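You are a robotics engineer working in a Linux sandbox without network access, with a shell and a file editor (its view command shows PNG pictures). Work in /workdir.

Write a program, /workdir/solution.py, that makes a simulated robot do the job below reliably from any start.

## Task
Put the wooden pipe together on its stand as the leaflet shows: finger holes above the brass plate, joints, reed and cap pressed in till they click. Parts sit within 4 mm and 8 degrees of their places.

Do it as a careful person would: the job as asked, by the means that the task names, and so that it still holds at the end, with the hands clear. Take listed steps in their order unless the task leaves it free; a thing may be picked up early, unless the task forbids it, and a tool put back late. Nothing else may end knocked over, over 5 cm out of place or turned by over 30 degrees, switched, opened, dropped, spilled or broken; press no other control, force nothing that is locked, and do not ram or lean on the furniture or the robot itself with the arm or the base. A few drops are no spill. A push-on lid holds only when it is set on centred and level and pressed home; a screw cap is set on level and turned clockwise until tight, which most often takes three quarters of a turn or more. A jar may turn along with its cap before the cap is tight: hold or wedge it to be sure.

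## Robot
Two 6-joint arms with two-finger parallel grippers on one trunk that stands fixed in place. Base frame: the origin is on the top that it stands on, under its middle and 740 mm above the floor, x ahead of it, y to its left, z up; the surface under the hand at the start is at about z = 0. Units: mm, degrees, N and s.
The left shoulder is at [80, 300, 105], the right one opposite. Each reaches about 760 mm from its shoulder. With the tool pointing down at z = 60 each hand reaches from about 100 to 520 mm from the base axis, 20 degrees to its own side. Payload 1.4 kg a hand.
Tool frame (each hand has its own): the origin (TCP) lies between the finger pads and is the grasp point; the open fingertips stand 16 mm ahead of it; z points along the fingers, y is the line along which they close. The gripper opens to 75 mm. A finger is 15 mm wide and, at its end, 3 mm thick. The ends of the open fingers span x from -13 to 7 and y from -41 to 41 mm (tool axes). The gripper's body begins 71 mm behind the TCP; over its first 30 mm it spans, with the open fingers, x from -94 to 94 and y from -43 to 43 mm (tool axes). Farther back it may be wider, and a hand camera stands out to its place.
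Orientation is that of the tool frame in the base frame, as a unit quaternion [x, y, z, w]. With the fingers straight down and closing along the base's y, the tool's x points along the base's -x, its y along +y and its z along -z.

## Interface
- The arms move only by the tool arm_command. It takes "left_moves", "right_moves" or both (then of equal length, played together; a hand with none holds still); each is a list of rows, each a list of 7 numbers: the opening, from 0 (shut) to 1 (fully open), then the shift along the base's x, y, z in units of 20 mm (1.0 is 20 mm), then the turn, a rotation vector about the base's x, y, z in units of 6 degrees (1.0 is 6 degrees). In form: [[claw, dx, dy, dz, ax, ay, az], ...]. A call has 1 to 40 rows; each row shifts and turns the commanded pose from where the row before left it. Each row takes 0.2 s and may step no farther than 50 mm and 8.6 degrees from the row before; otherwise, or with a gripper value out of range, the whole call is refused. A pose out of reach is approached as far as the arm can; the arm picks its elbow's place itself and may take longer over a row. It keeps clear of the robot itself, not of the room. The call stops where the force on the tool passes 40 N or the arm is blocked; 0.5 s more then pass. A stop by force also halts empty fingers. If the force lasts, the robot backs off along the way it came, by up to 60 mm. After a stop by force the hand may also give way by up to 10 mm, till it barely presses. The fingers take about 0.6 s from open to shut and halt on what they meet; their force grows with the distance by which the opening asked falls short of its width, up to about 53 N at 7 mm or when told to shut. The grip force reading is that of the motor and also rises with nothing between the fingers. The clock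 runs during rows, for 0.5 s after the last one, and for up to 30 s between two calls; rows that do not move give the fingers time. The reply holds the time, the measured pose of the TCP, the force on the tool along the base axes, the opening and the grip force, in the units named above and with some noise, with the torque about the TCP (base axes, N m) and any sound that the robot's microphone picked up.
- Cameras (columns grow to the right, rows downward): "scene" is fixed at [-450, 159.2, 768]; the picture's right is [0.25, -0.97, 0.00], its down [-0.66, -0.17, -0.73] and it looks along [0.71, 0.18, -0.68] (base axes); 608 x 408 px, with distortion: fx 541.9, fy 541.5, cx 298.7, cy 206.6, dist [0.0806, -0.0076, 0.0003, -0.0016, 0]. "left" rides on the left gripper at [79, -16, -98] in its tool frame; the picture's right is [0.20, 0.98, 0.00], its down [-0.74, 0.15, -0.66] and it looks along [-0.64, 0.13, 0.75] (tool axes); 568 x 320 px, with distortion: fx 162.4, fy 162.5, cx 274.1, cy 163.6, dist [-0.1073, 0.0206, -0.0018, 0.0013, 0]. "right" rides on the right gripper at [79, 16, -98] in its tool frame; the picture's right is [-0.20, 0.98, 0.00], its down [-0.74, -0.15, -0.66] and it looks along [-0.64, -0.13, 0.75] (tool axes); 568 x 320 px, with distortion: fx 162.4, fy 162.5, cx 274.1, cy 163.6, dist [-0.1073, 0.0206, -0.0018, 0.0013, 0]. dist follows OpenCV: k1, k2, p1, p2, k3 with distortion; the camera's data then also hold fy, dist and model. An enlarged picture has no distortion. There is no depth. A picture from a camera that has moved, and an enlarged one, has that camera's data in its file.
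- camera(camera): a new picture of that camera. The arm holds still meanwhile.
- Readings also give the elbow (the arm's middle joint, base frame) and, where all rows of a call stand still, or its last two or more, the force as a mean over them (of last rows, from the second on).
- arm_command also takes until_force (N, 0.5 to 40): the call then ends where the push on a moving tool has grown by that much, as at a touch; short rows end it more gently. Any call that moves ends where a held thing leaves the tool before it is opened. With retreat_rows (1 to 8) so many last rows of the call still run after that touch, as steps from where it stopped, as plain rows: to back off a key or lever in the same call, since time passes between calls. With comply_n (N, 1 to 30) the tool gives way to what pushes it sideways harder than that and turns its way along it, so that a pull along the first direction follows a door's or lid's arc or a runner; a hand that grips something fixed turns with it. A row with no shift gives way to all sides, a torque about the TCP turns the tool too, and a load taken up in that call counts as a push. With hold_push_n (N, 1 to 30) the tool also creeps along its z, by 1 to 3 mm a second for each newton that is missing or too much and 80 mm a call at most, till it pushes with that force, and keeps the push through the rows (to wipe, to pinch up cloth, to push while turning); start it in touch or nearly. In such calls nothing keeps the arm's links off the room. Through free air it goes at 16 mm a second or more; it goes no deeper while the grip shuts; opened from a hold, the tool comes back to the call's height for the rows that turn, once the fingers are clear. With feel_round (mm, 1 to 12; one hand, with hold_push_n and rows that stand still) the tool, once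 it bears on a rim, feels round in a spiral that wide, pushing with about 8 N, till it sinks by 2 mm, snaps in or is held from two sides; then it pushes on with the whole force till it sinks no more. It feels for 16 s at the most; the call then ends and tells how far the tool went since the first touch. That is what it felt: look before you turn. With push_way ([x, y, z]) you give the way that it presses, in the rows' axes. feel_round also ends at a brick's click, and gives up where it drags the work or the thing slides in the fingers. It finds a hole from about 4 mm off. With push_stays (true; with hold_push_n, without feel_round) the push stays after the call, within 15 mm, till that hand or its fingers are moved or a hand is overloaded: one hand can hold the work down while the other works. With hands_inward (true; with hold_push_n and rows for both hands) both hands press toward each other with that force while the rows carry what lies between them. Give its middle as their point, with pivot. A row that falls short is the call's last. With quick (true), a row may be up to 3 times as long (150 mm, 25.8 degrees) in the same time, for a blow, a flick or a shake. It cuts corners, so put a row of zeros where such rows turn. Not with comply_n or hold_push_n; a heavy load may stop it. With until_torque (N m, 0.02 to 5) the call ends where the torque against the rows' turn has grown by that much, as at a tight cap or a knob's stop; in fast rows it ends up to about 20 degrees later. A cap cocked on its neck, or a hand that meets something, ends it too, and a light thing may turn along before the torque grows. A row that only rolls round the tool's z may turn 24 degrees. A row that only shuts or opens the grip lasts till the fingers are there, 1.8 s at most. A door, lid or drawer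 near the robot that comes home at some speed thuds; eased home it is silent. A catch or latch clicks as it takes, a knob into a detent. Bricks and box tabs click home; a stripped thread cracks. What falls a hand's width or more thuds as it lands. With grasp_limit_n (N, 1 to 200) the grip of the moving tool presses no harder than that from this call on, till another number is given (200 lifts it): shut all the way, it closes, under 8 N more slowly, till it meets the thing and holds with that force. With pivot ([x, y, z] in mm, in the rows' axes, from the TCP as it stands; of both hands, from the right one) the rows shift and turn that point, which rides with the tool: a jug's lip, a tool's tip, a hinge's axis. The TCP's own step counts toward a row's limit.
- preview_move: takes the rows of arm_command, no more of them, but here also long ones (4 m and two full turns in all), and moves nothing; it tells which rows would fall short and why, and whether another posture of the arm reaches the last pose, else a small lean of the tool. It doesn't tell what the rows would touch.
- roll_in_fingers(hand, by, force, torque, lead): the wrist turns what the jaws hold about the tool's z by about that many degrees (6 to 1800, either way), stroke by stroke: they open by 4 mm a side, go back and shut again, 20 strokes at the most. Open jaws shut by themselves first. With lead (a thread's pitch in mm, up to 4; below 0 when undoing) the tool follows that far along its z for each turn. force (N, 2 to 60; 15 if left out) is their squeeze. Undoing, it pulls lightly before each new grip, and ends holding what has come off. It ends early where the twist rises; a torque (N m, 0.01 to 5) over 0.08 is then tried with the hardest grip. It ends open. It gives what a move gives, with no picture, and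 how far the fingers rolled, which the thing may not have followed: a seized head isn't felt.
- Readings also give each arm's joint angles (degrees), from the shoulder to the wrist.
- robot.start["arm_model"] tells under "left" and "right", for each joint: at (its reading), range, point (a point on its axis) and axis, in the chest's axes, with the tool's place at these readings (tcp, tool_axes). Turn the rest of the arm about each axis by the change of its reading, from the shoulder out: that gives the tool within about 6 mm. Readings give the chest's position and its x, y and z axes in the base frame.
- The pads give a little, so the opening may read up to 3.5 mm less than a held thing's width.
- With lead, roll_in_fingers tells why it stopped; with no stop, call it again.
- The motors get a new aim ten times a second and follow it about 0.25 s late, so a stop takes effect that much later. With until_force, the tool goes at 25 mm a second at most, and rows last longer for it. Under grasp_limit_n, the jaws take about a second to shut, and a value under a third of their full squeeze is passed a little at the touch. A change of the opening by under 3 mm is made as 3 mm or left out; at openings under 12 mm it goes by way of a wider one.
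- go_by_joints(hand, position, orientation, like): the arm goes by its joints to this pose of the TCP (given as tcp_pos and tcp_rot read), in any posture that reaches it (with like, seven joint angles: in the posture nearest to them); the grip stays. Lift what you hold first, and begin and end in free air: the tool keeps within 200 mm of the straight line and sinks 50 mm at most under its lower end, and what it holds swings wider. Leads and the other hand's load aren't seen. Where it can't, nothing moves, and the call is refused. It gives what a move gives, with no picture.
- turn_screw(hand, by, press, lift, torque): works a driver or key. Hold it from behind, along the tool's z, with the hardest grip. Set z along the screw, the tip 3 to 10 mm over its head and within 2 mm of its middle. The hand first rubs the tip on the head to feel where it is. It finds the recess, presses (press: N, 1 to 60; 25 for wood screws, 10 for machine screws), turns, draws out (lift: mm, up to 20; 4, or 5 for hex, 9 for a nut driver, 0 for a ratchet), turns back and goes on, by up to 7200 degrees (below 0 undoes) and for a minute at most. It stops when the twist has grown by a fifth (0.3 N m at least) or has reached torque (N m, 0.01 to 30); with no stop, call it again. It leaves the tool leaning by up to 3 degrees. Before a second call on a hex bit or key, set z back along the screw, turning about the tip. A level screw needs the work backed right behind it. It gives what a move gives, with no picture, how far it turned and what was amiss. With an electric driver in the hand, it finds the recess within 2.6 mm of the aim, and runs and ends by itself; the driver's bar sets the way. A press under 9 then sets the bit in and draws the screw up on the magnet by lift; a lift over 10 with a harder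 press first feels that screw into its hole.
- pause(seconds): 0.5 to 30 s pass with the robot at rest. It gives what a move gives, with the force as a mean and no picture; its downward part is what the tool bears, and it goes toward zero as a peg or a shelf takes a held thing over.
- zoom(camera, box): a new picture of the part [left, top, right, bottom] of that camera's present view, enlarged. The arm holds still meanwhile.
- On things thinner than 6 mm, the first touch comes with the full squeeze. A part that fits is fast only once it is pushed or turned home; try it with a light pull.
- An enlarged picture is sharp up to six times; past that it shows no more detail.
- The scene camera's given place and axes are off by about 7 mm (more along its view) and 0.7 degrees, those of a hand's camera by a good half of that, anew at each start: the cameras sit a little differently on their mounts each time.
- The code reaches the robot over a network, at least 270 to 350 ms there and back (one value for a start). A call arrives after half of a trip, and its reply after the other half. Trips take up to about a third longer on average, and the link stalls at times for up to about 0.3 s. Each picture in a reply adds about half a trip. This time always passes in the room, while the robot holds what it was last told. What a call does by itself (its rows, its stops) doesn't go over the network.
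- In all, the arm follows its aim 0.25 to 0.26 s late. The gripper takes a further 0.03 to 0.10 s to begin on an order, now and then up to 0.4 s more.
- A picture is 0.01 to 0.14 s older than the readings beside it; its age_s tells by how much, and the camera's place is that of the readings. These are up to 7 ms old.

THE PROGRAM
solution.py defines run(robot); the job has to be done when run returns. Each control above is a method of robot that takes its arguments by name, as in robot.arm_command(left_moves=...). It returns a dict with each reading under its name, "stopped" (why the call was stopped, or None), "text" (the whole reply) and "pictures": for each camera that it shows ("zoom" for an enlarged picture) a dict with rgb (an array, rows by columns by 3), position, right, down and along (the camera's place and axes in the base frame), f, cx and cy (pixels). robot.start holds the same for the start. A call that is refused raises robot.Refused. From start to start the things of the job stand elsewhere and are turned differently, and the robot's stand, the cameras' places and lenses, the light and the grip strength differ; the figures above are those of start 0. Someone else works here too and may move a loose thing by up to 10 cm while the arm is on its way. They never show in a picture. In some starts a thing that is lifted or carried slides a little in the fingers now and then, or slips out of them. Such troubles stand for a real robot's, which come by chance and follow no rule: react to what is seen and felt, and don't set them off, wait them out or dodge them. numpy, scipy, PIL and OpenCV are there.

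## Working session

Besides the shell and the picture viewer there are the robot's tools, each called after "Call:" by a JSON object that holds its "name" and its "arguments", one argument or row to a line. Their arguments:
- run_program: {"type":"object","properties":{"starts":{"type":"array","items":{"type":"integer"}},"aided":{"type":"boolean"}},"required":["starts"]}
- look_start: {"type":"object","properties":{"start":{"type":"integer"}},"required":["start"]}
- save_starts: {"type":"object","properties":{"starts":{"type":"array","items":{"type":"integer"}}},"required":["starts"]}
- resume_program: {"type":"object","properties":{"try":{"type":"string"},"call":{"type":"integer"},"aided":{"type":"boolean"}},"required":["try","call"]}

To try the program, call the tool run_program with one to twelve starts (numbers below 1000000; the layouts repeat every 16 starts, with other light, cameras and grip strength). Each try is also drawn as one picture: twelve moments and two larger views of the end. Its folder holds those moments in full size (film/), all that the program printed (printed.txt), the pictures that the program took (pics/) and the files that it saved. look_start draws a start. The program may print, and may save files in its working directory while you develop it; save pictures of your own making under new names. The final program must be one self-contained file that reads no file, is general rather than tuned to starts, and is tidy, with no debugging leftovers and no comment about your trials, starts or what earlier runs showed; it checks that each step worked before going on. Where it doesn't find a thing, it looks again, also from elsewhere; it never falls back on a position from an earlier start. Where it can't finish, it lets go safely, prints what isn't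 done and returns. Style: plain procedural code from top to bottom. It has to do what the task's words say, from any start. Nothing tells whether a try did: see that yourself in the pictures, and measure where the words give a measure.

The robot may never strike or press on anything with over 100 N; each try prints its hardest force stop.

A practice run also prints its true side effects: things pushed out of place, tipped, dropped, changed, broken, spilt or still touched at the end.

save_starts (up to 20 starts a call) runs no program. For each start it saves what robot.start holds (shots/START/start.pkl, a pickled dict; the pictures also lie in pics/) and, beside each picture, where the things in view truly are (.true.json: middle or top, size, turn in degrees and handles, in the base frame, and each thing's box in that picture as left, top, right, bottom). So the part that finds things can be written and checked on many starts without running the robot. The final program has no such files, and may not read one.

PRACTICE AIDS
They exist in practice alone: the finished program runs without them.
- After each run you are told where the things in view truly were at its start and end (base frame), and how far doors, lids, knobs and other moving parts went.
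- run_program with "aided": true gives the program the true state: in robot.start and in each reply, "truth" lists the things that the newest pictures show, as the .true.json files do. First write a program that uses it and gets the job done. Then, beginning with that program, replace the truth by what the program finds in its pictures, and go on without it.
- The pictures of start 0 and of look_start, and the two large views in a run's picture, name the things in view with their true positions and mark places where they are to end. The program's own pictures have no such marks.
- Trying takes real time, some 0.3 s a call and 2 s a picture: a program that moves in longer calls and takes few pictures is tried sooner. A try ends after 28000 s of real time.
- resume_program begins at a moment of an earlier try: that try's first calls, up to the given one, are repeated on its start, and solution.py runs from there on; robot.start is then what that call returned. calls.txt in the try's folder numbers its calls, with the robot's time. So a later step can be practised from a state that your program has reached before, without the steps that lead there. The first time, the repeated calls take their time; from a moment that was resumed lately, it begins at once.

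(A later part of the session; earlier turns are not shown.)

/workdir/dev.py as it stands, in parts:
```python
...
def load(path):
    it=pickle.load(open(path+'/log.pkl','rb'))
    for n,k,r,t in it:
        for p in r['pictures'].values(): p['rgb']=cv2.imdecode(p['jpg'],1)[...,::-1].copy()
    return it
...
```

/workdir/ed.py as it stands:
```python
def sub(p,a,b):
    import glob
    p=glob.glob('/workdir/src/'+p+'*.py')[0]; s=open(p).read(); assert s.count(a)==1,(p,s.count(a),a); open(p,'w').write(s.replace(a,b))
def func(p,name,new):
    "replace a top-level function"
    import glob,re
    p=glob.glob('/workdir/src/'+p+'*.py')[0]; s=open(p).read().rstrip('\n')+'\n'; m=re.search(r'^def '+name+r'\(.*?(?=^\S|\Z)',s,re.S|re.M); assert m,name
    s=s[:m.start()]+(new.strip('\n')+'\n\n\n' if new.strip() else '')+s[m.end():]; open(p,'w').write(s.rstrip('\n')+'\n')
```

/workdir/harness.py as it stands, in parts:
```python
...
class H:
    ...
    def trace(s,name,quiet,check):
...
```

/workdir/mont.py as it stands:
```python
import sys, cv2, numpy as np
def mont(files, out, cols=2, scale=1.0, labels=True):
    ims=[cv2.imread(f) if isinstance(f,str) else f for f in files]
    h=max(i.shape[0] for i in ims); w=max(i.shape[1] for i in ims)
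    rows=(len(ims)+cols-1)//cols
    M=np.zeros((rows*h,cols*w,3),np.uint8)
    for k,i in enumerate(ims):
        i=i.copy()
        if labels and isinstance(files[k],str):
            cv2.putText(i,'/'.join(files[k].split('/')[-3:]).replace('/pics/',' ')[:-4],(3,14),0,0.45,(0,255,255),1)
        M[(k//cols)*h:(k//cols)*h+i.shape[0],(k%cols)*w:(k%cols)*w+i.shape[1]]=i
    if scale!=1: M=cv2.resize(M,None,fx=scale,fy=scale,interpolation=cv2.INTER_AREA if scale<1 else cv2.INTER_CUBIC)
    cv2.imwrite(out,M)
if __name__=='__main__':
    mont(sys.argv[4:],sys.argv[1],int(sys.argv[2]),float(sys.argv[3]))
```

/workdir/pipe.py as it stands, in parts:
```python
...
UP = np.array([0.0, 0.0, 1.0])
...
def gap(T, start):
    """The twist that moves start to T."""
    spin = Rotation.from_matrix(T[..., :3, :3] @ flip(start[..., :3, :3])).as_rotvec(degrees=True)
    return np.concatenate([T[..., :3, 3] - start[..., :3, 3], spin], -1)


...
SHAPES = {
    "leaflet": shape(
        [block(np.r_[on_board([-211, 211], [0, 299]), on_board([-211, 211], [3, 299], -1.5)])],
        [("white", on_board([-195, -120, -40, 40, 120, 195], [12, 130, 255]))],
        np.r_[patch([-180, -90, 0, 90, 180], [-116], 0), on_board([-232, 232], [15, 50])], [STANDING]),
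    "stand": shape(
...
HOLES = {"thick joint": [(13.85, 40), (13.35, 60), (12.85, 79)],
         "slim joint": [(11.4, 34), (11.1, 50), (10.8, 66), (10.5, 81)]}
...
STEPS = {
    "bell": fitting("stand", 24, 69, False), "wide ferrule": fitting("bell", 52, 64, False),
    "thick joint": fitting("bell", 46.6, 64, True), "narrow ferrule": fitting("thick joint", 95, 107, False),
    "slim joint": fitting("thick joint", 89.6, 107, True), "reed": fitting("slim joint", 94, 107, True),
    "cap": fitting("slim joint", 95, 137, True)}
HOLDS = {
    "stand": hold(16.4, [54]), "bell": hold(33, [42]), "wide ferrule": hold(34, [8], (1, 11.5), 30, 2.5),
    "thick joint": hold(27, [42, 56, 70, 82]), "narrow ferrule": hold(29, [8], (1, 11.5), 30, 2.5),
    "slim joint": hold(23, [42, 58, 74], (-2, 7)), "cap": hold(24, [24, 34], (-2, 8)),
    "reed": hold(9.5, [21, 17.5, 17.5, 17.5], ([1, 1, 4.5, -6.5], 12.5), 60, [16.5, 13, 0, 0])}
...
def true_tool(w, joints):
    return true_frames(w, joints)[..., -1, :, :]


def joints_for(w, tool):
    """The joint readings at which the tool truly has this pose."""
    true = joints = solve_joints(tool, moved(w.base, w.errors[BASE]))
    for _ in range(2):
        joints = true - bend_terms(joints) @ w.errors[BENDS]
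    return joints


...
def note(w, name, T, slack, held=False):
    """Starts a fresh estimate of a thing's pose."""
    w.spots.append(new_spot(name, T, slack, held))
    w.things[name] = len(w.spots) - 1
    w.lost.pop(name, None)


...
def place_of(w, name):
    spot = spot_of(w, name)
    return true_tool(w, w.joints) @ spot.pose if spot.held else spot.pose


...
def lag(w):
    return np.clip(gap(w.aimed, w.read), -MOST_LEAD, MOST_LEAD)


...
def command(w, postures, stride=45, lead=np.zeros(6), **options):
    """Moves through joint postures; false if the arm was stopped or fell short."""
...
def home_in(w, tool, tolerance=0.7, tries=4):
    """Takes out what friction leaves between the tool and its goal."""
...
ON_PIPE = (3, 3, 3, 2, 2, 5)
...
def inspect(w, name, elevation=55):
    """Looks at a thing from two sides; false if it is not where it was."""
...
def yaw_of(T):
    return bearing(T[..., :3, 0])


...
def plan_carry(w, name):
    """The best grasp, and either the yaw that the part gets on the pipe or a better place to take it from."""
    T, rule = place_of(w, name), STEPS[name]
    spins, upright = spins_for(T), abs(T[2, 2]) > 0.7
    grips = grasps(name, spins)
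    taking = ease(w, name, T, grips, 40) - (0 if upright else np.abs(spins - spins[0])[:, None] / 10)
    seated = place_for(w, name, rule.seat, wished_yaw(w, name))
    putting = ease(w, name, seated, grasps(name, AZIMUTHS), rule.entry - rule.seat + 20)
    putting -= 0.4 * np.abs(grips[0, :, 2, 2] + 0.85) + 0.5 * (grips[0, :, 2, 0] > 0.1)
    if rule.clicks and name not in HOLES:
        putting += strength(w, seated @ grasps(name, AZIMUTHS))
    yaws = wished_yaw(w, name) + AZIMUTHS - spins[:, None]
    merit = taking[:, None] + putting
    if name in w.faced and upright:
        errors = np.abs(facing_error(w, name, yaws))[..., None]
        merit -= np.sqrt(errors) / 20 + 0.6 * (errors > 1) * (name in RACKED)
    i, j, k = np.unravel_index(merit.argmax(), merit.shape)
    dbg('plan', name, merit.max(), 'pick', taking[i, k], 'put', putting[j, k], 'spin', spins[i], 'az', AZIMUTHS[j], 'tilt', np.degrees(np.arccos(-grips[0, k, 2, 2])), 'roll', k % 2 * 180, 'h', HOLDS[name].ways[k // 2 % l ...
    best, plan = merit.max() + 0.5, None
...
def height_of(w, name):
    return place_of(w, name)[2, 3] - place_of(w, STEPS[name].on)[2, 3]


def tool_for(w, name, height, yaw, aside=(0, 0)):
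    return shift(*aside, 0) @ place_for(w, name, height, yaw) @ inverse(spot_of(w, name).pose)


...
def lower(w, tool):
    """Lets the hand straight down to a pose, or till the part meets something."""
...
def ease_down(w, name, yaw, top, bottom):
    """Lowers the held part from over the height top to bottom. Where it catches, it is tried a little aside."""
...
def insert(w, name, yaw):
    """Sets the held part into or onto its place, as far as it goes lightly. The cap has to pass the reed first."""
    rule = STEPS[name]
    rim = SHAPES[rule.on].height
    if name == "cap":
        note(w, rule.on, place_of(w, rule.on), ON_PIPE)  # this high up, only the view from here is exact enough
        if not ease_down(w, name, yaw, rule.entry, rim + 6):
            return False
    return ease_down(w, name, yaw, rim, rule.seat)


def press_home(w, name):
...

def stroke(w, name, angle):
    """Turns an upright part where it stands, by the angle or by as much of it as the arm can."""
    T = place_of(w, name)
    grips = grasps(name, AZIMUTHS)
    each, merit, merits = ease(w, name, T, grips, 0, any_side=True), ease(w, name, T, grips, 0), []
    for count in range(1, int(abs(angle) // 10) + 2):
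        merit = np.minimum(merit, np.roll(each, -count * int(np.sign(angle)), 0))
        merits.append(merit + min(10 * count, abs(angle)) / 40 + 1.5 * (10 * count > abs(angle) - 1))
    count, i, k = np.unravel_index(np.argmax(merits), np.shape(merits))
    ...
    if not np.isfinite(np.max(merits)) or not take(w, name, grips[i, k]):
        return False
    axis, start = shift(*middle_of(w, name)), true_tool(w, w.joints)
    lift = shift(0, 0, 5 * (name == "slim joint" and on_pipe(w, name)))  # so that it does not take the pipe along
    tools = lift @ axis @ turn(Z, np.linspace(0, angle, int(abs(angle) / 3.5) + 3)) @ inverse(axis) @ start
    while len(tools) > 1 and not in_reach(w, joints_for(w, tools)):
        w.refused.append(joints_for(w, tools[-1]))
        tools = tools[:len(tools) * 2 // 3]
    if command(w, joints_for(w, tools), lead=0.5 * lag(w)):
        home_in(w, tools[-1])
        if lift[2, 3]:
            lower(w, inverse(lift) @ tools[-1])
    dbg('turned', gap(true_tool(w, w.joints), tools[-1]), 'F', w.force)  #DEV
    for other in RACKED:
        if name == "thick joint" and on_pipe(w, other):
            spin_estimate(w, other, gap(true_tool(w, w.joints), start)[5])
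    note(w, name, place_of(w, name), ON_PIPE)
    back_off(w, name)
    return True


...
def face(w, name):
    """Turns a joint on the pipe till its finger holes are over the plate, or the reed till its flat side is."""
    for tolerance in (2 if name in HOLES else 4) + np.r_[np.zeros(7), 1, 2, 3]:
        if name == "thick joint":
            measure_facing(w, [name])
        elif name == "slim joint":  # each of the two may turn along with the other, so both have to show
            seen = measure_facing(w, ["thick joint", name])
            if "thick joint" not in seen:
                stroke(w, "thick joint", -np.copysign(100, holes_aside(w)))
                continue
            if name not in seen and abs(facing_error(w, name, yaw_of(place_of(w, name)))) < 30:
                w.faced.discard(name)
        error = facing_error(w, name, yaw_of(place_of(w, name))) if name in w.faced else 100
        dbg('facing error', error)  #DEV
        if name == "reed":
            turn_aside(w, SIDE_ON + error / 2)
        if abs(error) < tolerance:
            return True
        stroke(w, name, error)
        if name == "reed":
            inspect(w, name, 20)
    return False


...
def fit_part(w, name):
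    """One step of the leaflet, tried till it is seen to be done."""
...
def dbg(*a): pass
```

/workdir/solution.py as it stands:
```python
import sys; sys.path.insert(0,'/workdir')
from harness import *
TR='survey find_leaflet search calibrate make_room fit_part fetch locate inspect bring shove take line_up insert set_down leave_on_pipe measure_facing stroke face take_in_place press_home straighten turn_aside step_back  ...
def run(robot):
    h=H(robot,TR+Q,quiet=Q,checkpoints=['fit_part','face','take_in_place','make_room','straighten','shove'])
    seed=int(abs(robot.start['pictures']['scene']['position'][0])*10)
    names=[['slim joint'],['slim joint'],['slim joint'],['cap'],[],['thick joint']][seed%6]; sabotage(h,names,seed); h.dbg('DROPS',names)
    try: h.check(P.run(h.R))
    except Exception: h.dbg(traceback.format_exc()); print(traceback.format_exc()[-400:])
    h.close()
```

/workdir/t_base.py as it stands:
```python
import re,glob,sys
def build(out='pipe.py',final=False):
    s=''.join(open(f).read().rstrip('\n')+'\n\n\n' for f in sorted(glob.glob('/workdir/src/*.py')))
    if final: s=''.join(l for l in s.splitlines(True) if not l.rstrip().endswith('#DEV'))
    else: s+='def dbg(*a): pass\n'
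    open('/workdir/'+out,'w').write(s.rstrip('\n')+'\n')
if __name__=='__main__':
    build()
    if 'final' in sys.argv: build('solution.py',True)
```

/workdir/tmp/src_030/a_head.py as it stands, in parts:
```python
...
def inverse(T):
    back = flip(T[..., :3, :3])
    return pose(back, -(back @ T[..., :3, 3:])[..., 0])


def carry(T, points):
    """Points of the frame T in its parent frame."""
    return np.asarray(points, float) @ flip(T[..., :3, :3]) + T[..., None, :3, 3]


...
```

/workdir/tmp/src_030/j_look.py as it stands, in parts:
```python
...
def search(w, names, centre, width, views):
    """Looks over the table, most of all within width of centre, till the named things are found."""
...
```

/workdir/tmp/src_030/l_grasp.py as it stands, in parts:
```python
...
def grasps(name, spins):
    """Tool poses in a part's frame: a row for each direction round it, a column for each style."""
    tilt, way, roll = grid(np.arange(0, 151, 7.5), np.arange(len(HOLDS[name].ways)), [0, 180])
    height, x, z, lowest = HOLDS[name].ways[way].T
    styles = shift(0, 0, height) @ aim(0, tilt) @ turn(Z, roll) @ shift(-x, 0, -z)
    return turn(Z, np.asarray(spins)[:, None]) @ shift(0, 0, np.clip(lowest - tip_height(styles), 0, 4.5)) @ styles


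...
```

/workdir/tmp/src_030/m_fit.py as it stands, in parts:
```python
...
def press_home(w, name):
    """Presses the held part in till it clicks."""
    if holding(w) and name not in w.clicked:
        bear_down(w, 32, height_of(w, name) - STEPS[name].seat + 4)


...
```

```bash
cd /workdir && cat t_ped.py | head -30; cat > t_vis.py <<'E'
from t_util import *
import glob,re,collections
w=pickle.load(open(sorted(glob.glob('runs/030_start78/w_*.pkl'))[-1],'rb'))
print(type(w))
E
OMP_NUM_THREADS=1 python3 t_vis.py; grep -h " plan " runs/02[5-7]_*/trace.txt runs/030_*/trace.txt | sed -E 's/.*plan ([a-z ]+) -?[0-9inf].*tilt ([0-9.]+) roll ([0-9]+) h (\[[^]]*\]).*/\1|\2|\3|\4/' | sort | uniq -c | sort -k2,3 -k1nr | awk '{printf "%s; ", $0} END{print ""}' | tr -s ' ' | cut -c1-5000
```

```text
from t_util import *
import pipe; pipe.dbg=lambda *a: print(*[x[:3,3] if isinstance(x,np.ndarray) and x.shape==(4,4) else x for x in a])
w=pickle.load(open('runs/027_start71/w_1073.pkl','rb')); it=pickle.load(open('runs/027_start71/log.pkl','rb'))
t=[x for n,k,r,_ in it for x in r.get('truth') or [] if x['name']=='reed cap'][-1]; print(t, w.errors[BASE])
T=shift(*w.errors[BASE][:2],0)@tpose(t); note(w,'cap',T,FALLEN); w.refused=[]
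print(plan_carry(w,'cap')); print(plan_shove(w,'cap'))
<class 'types.SimpleNamespace'>
 1 621 951.0 plan reed -10.40 pick -3.98 put -5.36 spin -89.43 az 355 tilt 90.00 roll 0 h 17.50 feasible 4 27; 1 763 1188.0 plan cap -3.02 pick -0.79 put -2.23 spin 0.01 az 325 tilt 90.00 roll 0 h 24 feasible 24 123; 1 794 1244.2 plan cap -2.93 pick -0.70 put -2.23 spin -0.00 az 325 tilt 90.00 roll 0 h 24 feasible 22 123; 30 bell|15.00|0|[42 -2 5 0]; 6 bell|22.50|0|[42 -2 5 0]; 2 bell|30.00|0|[42 -2 5 0]; 5 bell|52.50|0|[42 -2 5 0]; 1 bell|7.50|0|[42 -2 5 0]; 28 cap|0.00|0|[24 -2 8 0]; 1 cap|105.00|0|[24 -2 8 0]; 2 cap|60.00|0|[34 -2 8 0]; 1 cap|60.00|180|[24 -2 8 0]; 5 cap|67.50|0|[34 -2 8 0]; 1 cap|67.50|180|[24 -2 8 0]; 7 cap|75.00|0|[34 -2 8 0]; 2 cap|82.50|0|[24 -2 8 0]; 7 cap|82.50|0|[34 -2 8 0]; 3 cap|90.00|0|[24 -2 8 0]; 1 cap|90.00|0|[34 -2 8 0]; 1 cap|97.50|0|[24 -2 8 0]; 5 narrow ferrule|0.00|0|[ 8.0 1.0 11.5 2.5]; 3 narrow ferrule|22.50|0|[ 8.0 1.0 11.5 2.5]; 22 narrow ferrule|30.00|0|[ 8.0 1.0 11.5 2.5]; 6 narrow ferrule|30.00|180|[ 8.0 1.0 11.5 2.5]; 6 narrow ferrule|37.50|0|[ 8.0 1.0 11.5 2.5]; 1 narrow ferrule|37.50|180|[ 8.0 1.0 11.5 2.5]; 12 reed|0.00|0|[21.0 1.0 12.5 16.5]; 1 reed|112.50|0|[17.5 4.5 12.5 0.0]; 19 reed|45.00|0|[21.0 1.0 12.5 16.5]; 10 reed|52.50|0|[21.0 1.0 12.5 16.5]; 2 reed|75.00|0|[17.5 -6.5 12.5 0.0]; 1 reed|90.00|0|[17.5 4.5 12.5 0.0]; 2 reed|97.50|0|[17.5 4.5 12.5 0.0]; 4 slim joint|0.00|0|[42 -2 7 0]; 1 slim joint|105.00|0|[42 -2 7 0]; 2 slim joint|30.00|0|[42 -2 7 0]; 3 slim joint|37.50|0|[74 -2 7 0]; 6 slim joint|45.00|0|[74 -2 7 0]; 11 slim joint|52.50|0|[74 -2 7 0]; 22 slim joint|60.00|0|[74 -2 7 0]; 11 slim joint|67.50|0|[74 -2 7 0]; 1 slim joint|75.00|0|[42 -2 7 0]; 1 slim joint|75.00|0|[74 -2 7 0]; 1 slim joint|82.50|0|[58 -2 7 0]; 1 slim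 joint|82.50|0|[74 -2 7 0]; 1 slim joint|90.00|0|[42 -2 7 0]; 2 slim joint|90.00|0|[74 -2 7 0]; 1 slim joint|97.50|0|[42 -2 7 0]; 8 thick joint|0.00|0|[42 -2 5 0]; 1 thick joint|45.00|180|[42 -2 5 0]; 1 thick joint|52.50|180|[56 -2 5 0]; 1 thick joint|60.00|0|[82 -2 5 0]; 5 thick joint|60.00|180|[42 -2 5 0]; 4 thick joint|67.50|0|[82 -2 5 0]; 9 thick joint|67.50|180|[42 -2 5 0]; 1 thick joint|75.00|0|[42 -2 5 0]; 1 thick joint|75.00|0|[56 -2 5 0]; 1 thick joint|75.00|0|[70 -2 5 0]; 6 thick joint|75.00|0|[82 -2 5 0]; 3 thick joint|75.00|180|[42 -2 5 0]; 16 thick joint|82.50|0|[82 -2 5 0]; 2 thick joint|82.50|180|[42 -2 5 0]; 1 thick joint|90.00|0|[56 -2 5 0]; 8 thick joint|90.00|0|[82 -2 5 0]; 1 wide ferrule|0.00|180|[ 8.0 1.0 11.5 2.5]; 19 wide ferrule|15.00|0|[ 8.0 1.0 11.5 2.5]; 8 wide ferrule|22.50|0|[ 8.0 1.0 11.5 2.5]; 1 wide ferrule|22.50|180|[ 8.0 1.0 11.5 2.5]; 6 wide ferrule|30.00|0|[ 8.0 1.0 11.5 2.5]; 2 wide ferrule|37.50|0|[ 8.0 1.0 11.5 2.5]; 1 wide ferrule|7.50|0|[ 8.0 1.0 11.5 2.5]; 
```

```bash
cd /workdir && cat > t_vis.py <<'E'
from t_util import *
import glob,re,collections
w=pickle.load(open(sorted(glob.glob('runs/030_start78/w_*.pkl'))[-1],'rb'))
np.set_printoptions(precision=2,suppress=True,linewidth=200)
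for name in STEPS:
    g=grasps(name,[0])[0]; rule=STEPS[name]; rim=SHAPES[rule.on].height
    p=UP*(rim-rule.entry-30)
    at=carry(inverse(g@w.mount),[p])[:,0]
    n=len(HOLDS[name].ways)
    print(name,p)
    r=(at[:,1]/np.maximum(at[:,2],1)).reshape(-1,n,2)
    for h in range(n):
        for roll in (0,1): print('   ',HOLDS[name].ways[h][0],roll*180,r[:15,h,roll])
E
OMP_NUM_THREADS=1 python3 t_vis.py; for r in runs/02[5-7]_* runs/030_*; do awk -v r=$r '/ plan [a-z ]*(joint|cap|reed|ferrule|bell)/{p=$0} /line_up\(/{l=1} l && /recheck.*hand FAIL/{f[p]++} /miss/{l=0} END{for(k in f) print r, f[k], k}' $r/trace.txt; done | sed -E 's/pick.*spin//; s/feasible.*//' | tr -s ' ' | grep -v start78 | cut -c1-130
```

```text
bell [ -0.00  -0.00 -30.00]
    42 0 [-0.28 -0.33 -0.37 -0.42 -0.47 -0.51 -0.55 -0.59 -0.63 -0.66 -0.68 -0.69 -0.68 -0.65 -0.60]
    42 180 [-0.28 -0.23 -0.19 -0.14 -0.10 -0.05 -0.00  0.04  0.09  0.13  0.18  0.23  0.27  0.32  0.36]
wide ferrule [ -0.00  -0.00 -30.00]
    8.0 0 [-0.22 -0.25 -0.27 -0.30 -0.32 -0.34 -0.36 -0.38 -0.38 -0.39 -0.39 -0.38 -0.36 -0.36 -0.34]
    8.0 180 [-0.22 -0.20 -0.17 -0.14 -0.11 -0.08 -0.05 -0.02  0.01  0.04  0.07  0.10  0.12  0.15  0.17]
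thick joint [ -0.00  -0.00 -30.00]
    42 0 [-0.28 -0.33 -0.37 -0.42 -0.47 -0.51 -0.55 -0.59 -0.63 -0.66 -0.68 -0.69 -0.68 -0.65 -0.60]
    42 180 [-0.28 -0.23 -0.19 -0.14 -0.10 -0.05 -0.00  0.04  0.09  0.13  0.18  0.23  0.27  0.32  0.36]
    56 0 [-0.31 -0.37 -0.42 -0.48 -0.53 -0.59 -0.65 -0.70 -0.76 -0.81 -0.85 -0.88 -0.89 -0.88 -0.84]
    56 180 [-0.31 -0.26 -0.21 -0.15 -0.10 -0.05  0.00  0.05  0.10  0.15  0.21  0.26  0.31  0.37  0.42]
    70 0 [-0.34 -0.40 -0.47 -0.53 -0.60 -0.67 -0.74 -0.82 -0.89 -0.97 -1.04 -1.11 -1.17 -1.19 -1.18]
    70 180 [-0.34 -0.28 -0.22 -0.17 -0.11 -0.05  0.00  0.06  0.12  0.17  0.23  0.29  0.35  0.41  0.48]
    82 0 [-0.36 -0.43 -0.50 -0.57 -0.65 -0.73 -0.82 -0.91 -1.01 -1.12 -1.23 -1.35 -1.46 -1.56 -1.63]
    82 180 [-0.36 -0.30 -0.24 -0.17 -0.11 -0.05  0.01  0.07  0.13  0.19  0.25  0.31  0.38  0.45  0.52]
narrow ferrule [ -0.00  -0.00 -30.00]
    8.0 0 [-0.22 -0.25 -0.27 -0.30 -0.32 -0.34 -0.36 -0.38 -0.38 -0.39 -0.39 -0.38 -0.36 -0.36 -0.34]
    8.0 180 [-0.22 -0.20 -0.17 -0.14 -0.11 -0.08 -0.05 -0.02  0.01  0.04  0.07  0.10  0.12  0.15  0.17]
slim joint [ -0.00  -0.00 -30.00]
    42 0 [-0.29 -0.33 -0.38 -0.42 -0.47 -0.51 -0.56 -0.60 -0.63 -0.66 -0.68 -0.69 -0.68 -0.66 -0.61]
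    42 180 [-0.29 -0.24 -0.19 -0.15 -0.10 -0.06 -0.01  0.04  0.08  0.13  0.17  0.22  0.26  0.31  0.35]
    58 0 [-0.32 -0.38 -0.43 -0.49 -0.55 -0.60 -0.66 -0.72 -0.78 -0.83 -0.88 -0.91 -0.93 -0.92 -0.88]
    58 180 [-0.32 -0.27 -0.21 -0.16 -0.11 -0.06 -0.01  0.05  0.10  0.15  0.20  0.26  0.31  0.36  0.42]
    74 0 [-0.35 -0.41 -0.48 -0.55 -0.62 -0.69 -0.77 -0.85 -0.93 -1.02 -1.10 -1.18 -1.25 -1.29 -1.29]
    74 180 [-0.35 -0.29 -0.23 -0.17 -0.12 -0.06 -0.00  0.06  0.11  0.17  0.23  0.29  0.35  0.42  0.48]
reed [ -0.00  -0.00 -30.00]
    21.0 0 [-0.26 -0.30 -0.33 -0.36 -0.40 -0.43 -0.45 -0.48 -0.50 -0.51 -0.52 -0.51 -0.50 -0.50 -0.47]
    21.0 180 [-0.26 -0.23 -0.19 -0.16 -0.12 -0.08 -0.05 -0.01  0.03  0.06  0.10  0.13  0.17  0.20  0.23]
    17.5 0 [-0.25 -0.28 -0.32 -0.35 -0.38 -0.41 -0.43 -0.45 -0.47 -0.48 -0.48 -0.48 -0.46 -0.47 -0.43]
    17.5 180 [-0.25 -0.22 -0.19 -0.15 -0.12 -0.08 -0.05 -0.01  0.02  0.06  0.09  0.12  0.16  0.19  0.21]
    17.5 0 [-0.27 -0.30 -0.34 -0.37 -0.40 -0.42 -0.45 -0.47 -0.49 -0.50 -0.50 -0.50 -0.48 -0.46 -0.43]
    17.5 180 [-0.27 -0.24 -0.20 -0.17 -0.13 -0.10 -0.07 -0.03  0.00  0.03  0.08  0.11  0.14  0.17  0.20]
    17.5 0 [-0.21 -0.24 -0.27 -0.30 -0.33 -0.35 -0.37 -0.39 -0.40 -0.40 -0.40 -0.40 -0.38 -0.35 -0.33]
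    17.5 180 [-0.21 -0.18 -0.15 -0.12 -0.09 -0.05 -0.02  0.01  0.04  0.08  0.11  0.14  0.17  0.20  0.24]
cap [ -0.00  -0.00 -60.00]
    24 0 [-0.31 -0.37 -0.42 -0.47 -0.53 -0.58 -0.64 -0.69 -0.74 -0.79 -0.82 -0.85 -0.86 -0.85 -0.80]
    24 180 [-0.31 -0.26 -0.21 -0.16 -0.11 -0.06 -0.01  0.04  0.09  0.14  0.19  0.24  0.29  0.34  0.40]
    34 0 [-0.33 -0.39 -0.45 -0.51 -0.58 -0.64 -0.70 -0.77 -0.83 -0.90 -0.96 -1.00 -1.04 -1.04 -1.01]
    34 180 [-0.33 -0.28 -0.22 -0.17 -0.11 -0.06 -0.01  0.05  0.10  0.15  0.21  0.26  0.32  0.38  0.44]
runs/026_start50 1 244 373.4 plan thick joint -1.79 130.26 az 315 tilt 90.00 roll 0 h [82 -2 5 0] 
runs/027_start62 4 57 104.5 plan bell -3.49 115 az 305 tilt 30.00 roll 0 h [42 -2 5 0] 
runs/027_start63 1 310 441.0 plan narrow ferrule -3.25 175 az 45 tilt 30.00 roll 180 h [ 8.0 1.0 11.5 2.5] 
runs/027_start66 1 153 232.8 plan thick joint -1.63 130.75 az 315 tilt 90.00 roll 0 h [82 -2 5 0] 
runs/027_start66 1 660 980.7 plan reed -12.46 -44.81 az 345 tilt 112.50 roll 0 h [17.5 4.5 12.5 0.0] 
runs/030_start85 2 209 346.5 plan thick joint -4.11 157.62 az 355 tilt 45.00 roll 180 h [42 -2 5 0] 
runs/030_start87 1 474 734.9 plan slim joint -5.66 10.00 az 175 tilt 97.50 roll 0 h [42 -2 7 0] 
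```

```bash
cd /workdir && awk '$1>=940 && $1<=1400' runs/030_start75/trace.txt | grep -v -E "recheck|travel|go_look|-> |holes|lower|miss|seek|inspect|bear|take\(|stroke\(|measure_f|CHECK|askew" | cut -c1-140 | head -90; grep -n refused src/*.py | cut -c1-140; cat src/z_run.py | sed -n 60,102p
```

```text
 940 1414.2       yaws [-144.3 -145.7] [132.1 129.2] stand -48.28
 940 1414.2     facing error 84.37
 940 1414.2       stroke 50.00 0.40 az 205 tilt 67.50
 952 1430.1         gripped 22.70 [ 0.4  0.6  0.3  0.0 -0.2 -0.2]
 957 1438.2       turned [ 0.9  0.4 -4.5 -0.3 -0.6  0.0] F [ 0.9 -0.9  1.5]
 969 1454.0       yaws [-144.0 -145.7] [-176.5 -177.5] stand -48.23
 969 1454.0     facing error 32.22
 969 1454.0       stroke 32.22 1.60 az 155 tilt 67.50
 980 1469.6         gripped 22.70 [-0.5 -0.7  0.1 -0.3  0.3 -0.3]
 985 1476.7       turned [ 2.5 -0.3 -4.9  0.1 -0.6  0.3] F [-0.6  0.0 -1.5]
 999 1489.1       yaws [-144.9 -145.2] [-143.8 -145.9] stand -48.25
 999 1489.1     facing error -0.20
 999 1489.1   take_in_place(slim joint)
 999 1489.1     in place -1.58 tilt 60.00
1008 1502.8       gripped 22.70 [ 0.0 -0.1 -0.3  0.1 -0.0 -0.0]
1008 1502.8   press_home(slim joint)
1018 1522.3     eased [ 1.5 -1.0 -5.7 -0.2  0.4 -0.1] F [-0.1  0.4  0.8]
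1018 1522.3   leave_on_pipe(slim joint)
1029 1536.4   forget(slim joint)
1029 1536.4   fetch(slim joint)
1029 1536.4     locate(slim joint)
1044 1558.5   on pipe slim joint [-2.2  0.7  9.3] tilt 8.22
1044 1558.5   face(slim joint)
1054 1568.5       yaws [-145.1 -145.1] [-146.2 -145.4 -150.6] stand -48.23
1054 1568.5     facing error 1.15
1054 1568.5   take_in_place(slim joint)
1054 1568.5     in place -1.59 tilt 60.00
1063 1582.4       gripped 22.40 [ 0.1  0.0  0.0 -0.1  0.3 -0.1]
1063 1582.4   press_home(slim joint)
1073 1602.3     eased [ 0.6 -1.3 -1.4 -0.3  0.0 -0.2] F [-0.9 -0.3  0.0]
1073 1602.3   leave_on_pipe(slim joint)
1081 1613.7   on pipe slim joint [-2.6 -1.3  8.0] tilt 4.51
1081 1613.7   face(slim joint)
1091 1623.5       yaws [-143.5 -142.7] [-145.3 -139.7 -140.2] stand -48.20
1091 1623.5     facing error -2.96
1091 1623.5       stroke -2.96 1.11 az 145 tilt 67.50
1104 1642.8         gripped 22.70 [ 1.0 -1.6  0.1  0.0  0.2 -0.2]
1113 1652.7       turned [ 1.5  0.9 -4.9  0.1 -1.0  0.0] F [-0.2 -1.3  2.0]
1136 1676.2       yaws [-147.0 -147.0] [-147.9 -145.0 -145.6] stand -48.20
1136 1676.2     facing error -1.38
1136 1676.2   take_in_place(slim joint)
1136 1676.2     in place -1.58 tilt 60.00
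1144 1688.5       gripped 22.40 [ 0.8  0.2  0.6 -0.0  0.0  0.0]
1144 1688.5   press_home(slim joint)
1151 1700.0     TEXT heard: snap
1152 1705.7     eased [ 1.1 -1.4 -5.9 -0.2  0.3 -0.1] F [-1.1  0.0 -0.9]
1152 1705.7   leave_on_pipe(slim joint)
1160 1717.9   on pipe slim joint [-0.9 -1.9  2.7] tilt 2.66
1160 1717.9   face(thick joint)
1168 1727.3       yaws [-144.7 -147.6 -145.7] stand -48.18
1168 1727.3     facing error 97.51
1168 1727.3       stroke 97.51 1.71 az 95 tilt 60.00
1176 1741.3         gripped 28.20 [-0.3  0.3 -0.3 -0.0 -0.3  0.1]
1180 1750.5       turned [-0.0 -0.5  0.1 -0.1  0.1  0.1] F [0.8 1.4 0.8]
1190 1760.2       yaws [-47.3 -47.0] stand -48.17
1190 1760.2     facing error -1.03
1190 1760.2 fit_part(reed)
1190 1760.2   turn_aside([-105  -75   75  105])
1190 1760.2       stroke 36.36 1.15 az 35 tilt 67.50
1200 1778.5         gripped 27.10 [ 0.4 -0.1  0.6 -0.1 -0.2 -0.1]
1203 1783.3       turned [ 0.5 -0.1  0.2  0.2  0.0 -0.0] F [-1.2 -0.8 -0.3]
1213 1793.9       yaws [-10.6 -10.2] stand -48.16
1213 1793.9   fetch(reed)
1213 1793.9     locate(reed)
1219 1806.7         twins reed 3.65 3.16 1.91 2.41 2.52 2.99
1219 1806.7     plan reed -3.98 pick -0.74 put -3.24 spin 195 az 15 tilt 45.00 roll 0 h [21.0  1.0 12.5 16.5] feasible 18 66
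1230 1823.8       gripped 7.90 [-0.1  0.2 -0.5  0.0 -0.1 -0.1]
1230 1823.8     bring(reed,<ns>)
1235 1831.7       insert(reed,-190.37)
1235 1831.7         line_up(reed,-190.37,113.00)
1252 1850.8         inserted reed 95.12 [0.0 0.0]
1252 1850.8       press_home(reed)
1257 1857.6         TEXT heard: snap
1258 1860.8         eased [ 1.8 -0.8 -1.5  0.3 -0.5 -0.0] F [0.0 0.2 4.7]
1258 1860.8       leave_on_pipe(reed)
1266 1872.5     twins reed 3.67 2.74 2.41 2.78 3.06 2.55
1266 1872.5   on pipe reed [ 0.1 -1.0 -0.0] tilt 1.80
1266 1872.5   face(thick joint)
1274 1882.0       yaws [-11.4 -11.9] stand -48.15
1274 1882.0     facing error -36.51
1274 1882.0       stroke -36.51 1.19 az 35 tilt 67.50
1283 1897.4         gripped 26.80 [-0.3 -0.7 -0.3  0.0 -0.1 -0.1]
1286 1902.3       turned [ 0.2 -0.3  0.3 -0.1 -0.1  0.1] F [-0.1  0.0 -1.8]
1297 1917.8       yaws [-47.3 -47.3] stand -48.15
1297 1917.8     facing error -0.83
1297 1917.8 fit_part(cap)
1297 1917.8   fetch(cap)
1297 1917.8     locate(cap)
1303 1928.1         twins cap 4.19 2.83
1303 1928.1     plan cap -inf pick -inf put -inf spin -0.00 az 5 tilt 0.00 roll 0 h [24 -2  8  0] feasible 21 97
src/i_moves.py:99:        w.refused.append(goal)
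src/l_grasp.py:46:        for posture in w.refused:
src/l_grasp.py:114:    w.refused.append(joints_for(w, tool))
src/m_fit.py:238:        w.refused.append(joints_for(w, tools[-1]))
src/z_run.py:13:        clicked=set(), handled=set(), refused=[],  # parts that clicked or were moved; postures that failed
src/z_run.py:98:        print("The robot refused a move:", refusal)
        search(w, SHAPES, centre, 300, 20)
        for name in [name for name in w.things if name != "leaflet" and spot_of(w, name).views < 2]:
            if not inspect(w, name):
                forget(w, name)
                del w.lost[name]
    w.floor, w.margin = 0, 15
    w.table = np.array([middle_of(w, name)[:2] for name in w.things if name != "leaflet"])
    return True


def step_back(w):
    """Lets go of what the hand may still hold, and takes the hand well away from everything."""
    for name in [name for name in w.things if spot_of(w, name).held]:
        let_go(w, name)
    if "stand" in w.things:
        postures = np.clip(w.random.normal(w.joints, 30, (2000, 6)), LOW + 10, HIGH - 10)
        away = np.linalg.norm((true_tool(w, postures) - place_of(w, "stand"))[:, :2, 3], axis=1)
        merit = (np.minimum(np.minimum(*clearance(w, postures, w.opening)), 60) + np.minimum(away, 180) / 3
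                 - np.abs(postures - w.joints).sum(1) / 20)
        for posture in postures[np.argsort(-merit)[:8]]:
            if travel(w, posture):
                break


def run(robot):
    for hand in ("left", "right"):
        w = begin(robot, hand)
        centre = overview(w)
        if centre[1] * w.base[1, 3] > 0:  # the things lie before this hand
            break
    undone = list(STEPS)
    try:
        if survey(w, centre) and make_room(w):
            while undone and fit_part(w, undone[0]):
                undone.pop(0)
            if not undone and not straighten(w):
                undone.append("setting the pipe straight")
    except robot.Refused as refusal:
        print("The robot refused a move:", refusal)
        w.aimed = w.read
    step_back(w)
    print("Not done: " + ", ".join(undone) + "." if undone else "The pipe is together.")
    return w  #DEV
```

```bash
cd /workdir && for r in runs/02[0-7]_* runs/030_*; do [ -f $r/trace.txt ] && awk -v r=$r '/inserted slim/{i=$6; f=1} f && /on pipe slim/{gsub(/\[|\]/," "); n=split(r,a,"start"); printf "%d %s ins %s off %s %s z %s tilt %s\n", a[2]%16, r, i, $6,$7,$8,$10; f=0}' $r/trace.txt; done | sort -n | awk '{printf "%s:%s(%s,%s) ", $1,$9,$6,$7} END{print ""}'; echo; for r in runs/02[0-7]_* runs/030_*; do [ -f $r/trace.txt ] && awk -v r=$r '/inserted thick/{i=$6; f=1} f && /on pipe thick/{gsub(/\[|\]/," "); n=split(r,a,"start"); printf "%d %s ins %s off %s %s z %s tilt %s\n", a[2]%16, r, i, $6,$7,$8,$10; f=0}' $r/trace.txt; done | sort -n | awk '{printf "%s:%s ", $1,$9} END{print ""}'; awk '$1>=380 && $1<=403' runs/030_start75/trace.txt | grep -v recheck | cut -c1-150;  awk '$1>=1008 && $1<=1018' runs/030_start75/trace.txt | grep -v recheck | cut -c1-150
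```

```text
0:1.0(joint,5.0) 1:1.7(joint,0.3) 1:0.9(joint,1.4) 2:0.9(joint,0.3) 3:-1.0(joint,2.7) 3:2.7(joint,0.1) 3:-0.7(joint,0.7) 4:1.2(joint,2.7) 4:3.0(joint,1.5) 4:1.4(joint,0.8) 5:-2.7(joint,2.1) 5:0.0(joint,-1.3) 6:1.3(joint,1.6) 6:0.1(joint,-0.4) 7:0.7(joint,1.7) 8:-1.5(joint,1.6) 8:4.0(joint,3.2) 9:2.7(joint,1.1) 9:1.8(joint,0.8) 10:-1.9(joint,0.0) 11:-0.2(joint,-2.0) 11:0.1(joint,-1.8) 12:2.3(joint,1.9) 13:-1.2(joint,3.7) 13:0.3(joint,1.6) 14:-0.3(joint,1.7) 15:2.0(joint,-1.6) 

0:1.4 1:-1.1 1:1.2 2:-0.2 2:-1.1 3:0.1 3:-0.3 3:-0.8 4:-0.6 4:-0.6 4:-0.7 5:0.7 5:-0.2 5:0.3 6:-0.1 6:0.0 6:-0.1 7:0.6 7:0.1 7:0.1 8:0.2 8:0.2 9:0.7 9:-0.2 10:0.7 11:-0.6 12:-1.1 13:0.7 13:-0.0 14:-0.3 15:-0.6 
 380  565.0       insert(slim joint,-47.95)
 380  565.0         line_up(slim joint,-47.95,113.00)
 382  565.0           miss [  2.9   4.1 -15.6  -0.2  -0.2   0.0]
 386  570.8           miss [ 0.1 -0.5 -0.3 -0.1 -0.2 -0.0]
 391  577.7          -> True
 397  584.2         lower [-0.6 -1.0 15.9 -0.0 -0.1 -0.2] F [0.5 1.2 1.0]
 398  585.5         lower [-0.1 -1.0 13.2 -0.0  0.0 -0.2] F [1.1 0.0 0.4]
 399  586.7         lower [ 0.3 -0.5 11.3 -0.0 -0.4 -0.1] F [ 0.4 -0.4  1.5]
 400  587.9         lower [ 3.0 -1.0 11.0  0.1 -1.1 -0.2] F [-0.3 -0.1  2.5]
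 401  589.5         bear 2.50 [-2.2  0.0 -3.6  0.0  0.9  0.3] F [-0.4  0.7  2.9] w 22.70 True strain 0.13
 402  591.2         eased [-0.3 -1.1 -2.2  0.4  0.1  0.2] F [-1.3  1.8 -0.6]
 402  591.2         inserted slim joint 98.58 [0.0 0.0]
 402  591.2        -> True
 402  591.2       leave_on_pipe(slim joint)
1008 1502.8       gripped 22.70 [ 0.0 -0.1 -0.3  0.1 -0.0 -0.0]
1008 1502.8      -> True
1008 1502.8    -> True
1008 1502.8   press_home(slim joint)
1009 1504.2     bear 2.50 [ 0.3  0.2 -0.1 -0.2  0.3 -0.1] F [1.1 0.2 2.3] w 22.70 True strain 0.12
1010 1505.6     bear 5.00 [ 0.6  0.2  0.3  0.0 -0.0  0.1] F [ 1.1 -0.4  6.0] w 22.70 True strain 0.22
1011 1507.0     bear 7.50 [-0.4 -0.2 -2.2  0.2  0.5 -0.0] F [ 1.9 -0.1  5.9] w 22.70 True strain 0.31
1012 1508.7     bear 10.00 [ 0.7  0.9 -2.2  0.2  0.1 -0.2] F [-2.3 -1.2 11.7] w 22.70 True strain 0.42
1013 1510.1     bear 12.50 [ 0.2  0.4 -1.5  0.1 -0.4 -0.1] F [ 0.5 -1.0 15.5] w 22.70 True strain 0.52
1014 1511.5     bear 15.00 [-0.4  0.2 -2.8  0.3  0.3 -0.0] F [ 2.2 -0.4 13.9] w 22.70 True strain 0.63
1015 1513.0     bear 17.50 [-0.1 -0.2 -3.9  0.2  0.6 -0.2] F [ 0.7 -0.8 19.2] w 22.70 True strain 0.72
1016 1514.4     bear 20.00 [-0.6  1.1 -4.1  0.1  0.3 -0.0] F [ 0.9 -1.2 20.8] w 22.70 True strain 0.81
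1017 1515.8     bear 22.50 [-2.1  1.7 -6.0 -0.0  0.4  0.3] F [ 2.6 -1.9 23.9] w 22.70 True strain 0.88
1017 1515.8     bear 25.00 [-2.1  1.7 -6.0 -0.0  0.4  0.3] F [ 2.6 -1.9 23.9] w 22.70 False strain 0.88
1018 1522.3     eased [ 1.5 -1.0 -5.7 -0.2  0.4 -0.1] F [-0.1  0.4  0.8]
1018 1522.3   leave_on_pipe(slim joint)
```

```bash
cd /workdir && cat > t_sh.py <<'E'
import glob,re
rows=[]
for r in sorted(glob.glob('runs/02[0-7]_*')+glob.glob('runs/030_*')):
    try: L=open(r+'/trace.txt').read().split('\n')
    except: continue
    f=False
    for i,l in enumerate(L):
        if 'inserted slim' in l: f=True; ins=l.split()[5]
        if ' plan slim' in l: pl=re.search(r'az.*roll \d+ h \S+',l); pl=pl and pl.group(0)
        if f and 'on pipe slim' in l:
            v=re.findall(r'-?\d+\.\d+',l.split('joint')[1]); f=False
            n=int(r.split('start')[1]); 
            presses=sum('press_home(slim' in x for x in L)
            rows.append((n%16,r[5:],ins,v,pl,presses))
for x in sorted(rows): print(*x)
E
python3 t_sh.py
```

```text
0 030_start80 94.71 ['5.0', '1.0', '5.3', '0.48'] az 345 tilt 37.50 roll 0 h [74 1
1 026_start49 99.30 ['0.3', '1.7', '11.1', '0.26'] az 15 tilt 60.00 roll 0 h [74 1
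1 030_start81 100.85 ['1.4', '0.9', '12.3', '0.15'] az 335 tilt 90.00 roll 0 h [74 1
2 027_start66 100.14 ['0.3', '0.9', '10.2', '1.09'] az 345 tilt 52.50 roll 0 h [74 1
3 026_start51 96.12 ['2.7', '-1.0', '7.4', '1.85'] az 205 tilt 52.50 roll 0 h [74 1
3 027_start67 95.21 ['0.1', '2.7', '6.4', '1.07'] az 205 tilt 52.50 roll 0 h [74 1
3 030_start83 102.23 ['0.7', '-0.7', '12.5', '1.21'] az 185 tilt 75.00 roll 0 h [42 1
4 026_start52 94.31 ['2.7', '1.2', '5.1', '0.25'] az 115 tilt 30.00 roll 0 h [42 1
4 027_start68 95.04 ['1.5', '3.0', '5.0', '0.43'] az 115 tilt 30.00 roll 0 h [42 1
4 030_start84 95.19 ['0.8', '1.4', '5.8', '2.36'] az 115 tilt 37.50 roll 0 h [74 1
5 027_start69 95.53 ['2.1', '-2.7', '6.9', '1.54'] az 355 tilt 67.50 roll 0 h [74 0
5 030_start85 96.87 ['-1.3', '0.0', '6.7', '3.10'] az 355 tilt 52.50 roll 0 h [74 1
6 027_start70 101.27 ['1.6', '1.3', '11.7', '1.19'] az 205 tilt 60.00 roll 0 h [74 1
6 030_start86 101.85 ['-0.4', '0.1', '12.5', '2.43'] az 195 tilt 60.00 roll 0 h [74 1
7 027_start71 102.06 ['1.7', '0.7', '12.3', '2.31'] az 195 tilt 82.50 roll 0 h [58 2
8 026_start56 100.94 ['1.6', '-1.5', '9.5', '1.68'] az 325 tilt 90.00 roll 0 h [42 1
8 030_start72 98.32 ['3.2', '4.0', '9.6', '0.26'] az 355 tilt 60.00 roll 0 h [74 1
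9 026_start57 102.86 ['1.1', '2.7', '11.2', '2.04'] az 215 tilt 60.00 roll 0 h [74 3
9 030_start73 100.10 ['0.8', '1.8', '12.0', '2.73'] az 195 tilt 60.00 roll 0 h [74 1
10 026_start58 99.86 ['0.0', '-1.9', '8.7', '2.03'] az 305 tilt 105.00 roll 0 h [42 1
11 030_start75 98.58 ['-2.0', '-0.2', '10.6', '2.06'] az 55 tilt 60.00 roll 0 h [74 3
11 030_start75 98.61 ['-1.8', '0.1', '12.0', '2.10'] az 35 tilt 82.50 roll 0 h [74 3
12 027_start60 99.94 ['1.9', '2.3', '10.8', '1.29'] az 35 tilt 60.00 roll 0 h [74 1
13 027_start61 100.15 ['3.7', '-1.2', '10.3', '0.69'] az 25 tilt 60.00 roll 0 h [74 1
13 030_start77 94.87 ['1.6', '0.3', '6.0', '1.24'] az 25 tilt 60.00 roll 0 h [74 1
14 027_start62 96.95 ['1.7', '-0.3', '6.0', '1.32'] az 5 tilt 60.00 roll 0 h [74 1
15 027_start63 99.82 ['-1.6', '2.0', '12.0', '0.75'] az 355 tilt 90.00 roll 0 h [74 1
```

```bash
cd /workdir && cat > e1.py <<'E'
from ed import *
sub('m_','''    if name == "cap":
        note(w, rule.on, place_of(w, rule.on), ON_PIPE)  # this high up, only the view from here is exact enough
        if not ease_down(w, name, yaw, rule.entry, rim + 6):
            return False
    return ease_down(w, name, yaw, rim, rule.seat)
''','''    if name == "cap":
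        note(w, rule.on, place_of(w, rule.on), ON_PIPE)  # this high up, only the view from here is exact enough
    if (name != "cap" or ease_down(w, name, yaw, rule.entry, rim + 6)) and ease_down(w, name, yaw, rim, rule.seat):
        return True
    w.refused.append(w.joints)
    return False
''')
sub('m_','''    if command(w, joints_for(w, tools), lead=0.5 * lag(w)):
        home_in(w, tools[-1])
        if lift[2, 3]:
            lower(w, inverse(lift) @ tools[-1])
    dbg('turned', gap(true_tool(w, w.joints), tools[-1]), 'F', w.force)  #DEV
''','''    if command(w, joints_for(w, tools), lead=0.5 * lag(w)):
        home_in(w, tools[-1])
    if lift[2, 3]:
        set_back(w, name, inverse(lift) @ tools[-1])
    dbg('turned', gap(true_tool(w, w.joints), tools[-1]), 'F', w.force)  #DEV
''')
sub('m_','''def stroke(w, name, angle):''','''def set_back(w, name, tool):
    """Lets a joint that was lifted a little down into its socket again. If it catches, it is put in anew."""
    if np.abs(gap(tool, true_tool(w, w.joints))[3:]).max() < 5:
        lower(w, tool)
    caught = gap(true_tool(w, w.joints), tool)[Z] > 1.5 and height_of(w, name) > STEPS[name].entry - 7
    if caught and not insert(w, name, yaw_of(place_of(w, name))):
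        lower(w, tool_for(w, name, STEPS[name].seat, yaw_of(place_of(w, name))))


def stroke(w, name, angle):''')
sub('m_','''        stroke(w, name, error)
        if name == "reed":
            inspect(w, name, 20)
    return False
''','''        turned = stroke(w, name, error)
        if (name == "reed" or not turned) and not inspect(w, name, 20) and name not in w.clicked:
            break
    return False
''')
sub('l_','''    if rule.clicks and name not in HOLES:
        putting +=''','''    rim = carry(inverse(grips[0] @ w.mount), [UP * (SHAPES[rule.on].height - rule.entry - 30)])[:, 0]
    putting -= 0.5 * (rim[:, Y] < -1.1 * rim[:, Z])  # beyond the hand camera's view
    if rule.clicks and name not in HOLES:
        putting +=''')
E
python3 e1.py && python3 t_base.py && cat > t_p78.py <<'E'
from t_util import *
import pipe,glob; pipe.dbg=lambda *a: print(*[x[:3,3] if isinstance(x,np.ndarray) and x.shape==(4,4) else x for x in a])
for r in sorted(glob.glob('runs/030_*')):
    L=open(r+'/trace.txt').read().split('\n')
    i=[k for k,l in enumerate(L) if 'fit_part(thick' in l][0]; c=L[i].split()[0]
    w=pickle.load(open(f'{r}/w_{c}.pkl','rb'))
    print(r,[l for l in L[i:] if ' plan thick' in l][0][16:])
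    plan_carry(w,'thick joint')
E
OMP_NUM_THREADS=1 python3 t_p78.py 2>&1 | cut -c1-190
```

```text
runs/030_start72 plan thick joint -4.59 pick -1.09 put -3.50 spin 163.63 az 295 tilt 82.50 roll 180 h [42 -2  5  0] feasible 20 580
plan thick joint -4.1495757926017305 pick -2.0714417026188303 put -2.0781340899829 spin 163.63784280070868 az 295 tilt 74.99999999999999 roll 180 h [42 -2  5  0] feasible 26 580
runs/030_start73 plan thick joint -inf pick -inf put -inf spin 157.68 az 5 tilt 0.00 roll 0 h [42 -2  5  0] feasible 32 669
plan thick joint -inf pick -inf put -inf spin 157.67881906347765 az 5 tilt 0.0 roll 0 h [42 -2  5  0] feasible 31 667
relay -3.4525234215282294 [ 345.6 -608.0   15.1]
runs/030_start75 plan thick joint -3.31 pick -1.55 put -1.76 spin 178.60 az 5 tilt 60.00 roll 180 h [42 -2  5  0] feasible 1 735
plan thick joint -inf pick -inf put -2.395550029758568 spin 0.005411269263210649 az 5 tilt 0.0 roll 0 h [42 -2  5  0] feasible 2 737
relay -4.363235619074164 [ 192.8 -246.1   16.3]
runs/030_start77 plan thick joint -2.73 pick -1.26 put -1.47 spin 0.00 az 355 tilt 75.00 roll 0 h [82 -2  5  0] feasible 109 531
plan thick joint -2.7976744621866962 pick -1.1800282328782874 put -1.6176462293084088 spin -0.00035266339777220387 az 355 tilt 74.99999999999999 roll 0 h [56 -2  5  0] feasible 108 535
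runs/030_start78 plan thick joint -2.58 pick -1.04 put -1.54 spin -0.00 az 315 tilt 82.50 roll 0 h [82 -2  5  0] feasible 33 779
plan thick joint -3.1017273581721065 pick -1.0476849098125698 put -2.054042448359537 spin -0.005465972628587893 az 315 tilt 82.50000000000001 roll 0 h [82 -2  5  0] feasible 33 780
runs/030_start80 plan thick joint -1.90 pick -0.57 put -1.33 spin 156.50 az 355 tilt 90.00 roll 0 h [82 -2  5  0] feasible 39 797
plan thick joint -1.9542834210986695 pick -0.7119498618591814 put -1.242333559239488 spin 0.0005292946671008079 az 285 tilt 82.50000000000001 roll 0 h [56 -2  5  0] feasible 59 797
runs/030_start81 plan thick joint -1.45 pick -0.73 put -0.72 spin 152.90 az 305 tilt 82.50 roll 0 h [82 -2  5  0] feasible 81 604
plan thick joint -1.5462780660940902 pick -0.6818580826034751 put -0.864419983490615 spin -0.003036158448190426 az 305 tilt 82.50000000000001 roll 0 h [56 -2  5  0] feasible 127 604
runs/030_start83 plan thick joint -inf pick -inf put -inf spin 156.90 az 5 tilt 0.00 roll 0 h [42 -2  5  0] feasible 28 491
plan thick joint -inf pick -inf put -inf spin 0.007274467850294824 az 5 tilt 0.0 roll 0 h [42 -2  5  0] feasible 37 494
relay -3.1882937084644967 [ 343.7 -325.0   16.2]
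runs/030_start84 plan thick joint -2.53 pick -0.75 put -1.78 spin 178.70 az 45 tilt 67.50 roll 180 h [42 -2  5  0] feasible 62 728
plan thick joint -2.5182326304272373 pick -0.7331363268578617 put -1.7850963035693757 spin 0.001976420143357034 az 45 tilt 67.5 roll 180 h [42 -2  5  0] feasible 67 733
runs/030_start85 plan thick joint -4.11 pick -1.37 put -2.74 spin 157.62 az 355 tilt 45.00 roll 180 h [42 -2  5  0] feasible 14 368
plan thick joint -3.84236872933098 pick -1.1065279968219792 put -2.7358407325090006 spin 0.004568354020383059 az 355 tilt 45.00000000000001 roll 180 h [42 -2  5  0] feasible 14 370
runs/030_start86 plan thick joint -1.64 pick -0.67 put -0.97 spin -0.01 az 235 tilt 90.00 roll 0 h [82 -2  5  0] feasible 104 590
plan thick joint -1.714940970759839 pick -0.6295550027342438 put -1.0853859680255953 spin -0.008345000981970635 az 205 tilt 90.00000000000001 roll 0 h [56 -2  5  0] feasible 108 590
runs/030_start87 plan thick joint -1.91 pick -1.01 put -0.90 spin 0.00 az 255 tilt 75.00 roll 0 h [82 -2  5  0] feasible 89 720
plan thick joint -2.1268840796804724 pick -1.02807319982033 put -1.0988108798601424 spin 0.001212136358251389 az 255 tilt 74.99999999999999 roll 0 h [70 -2  5  0] feasible 90 719
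```

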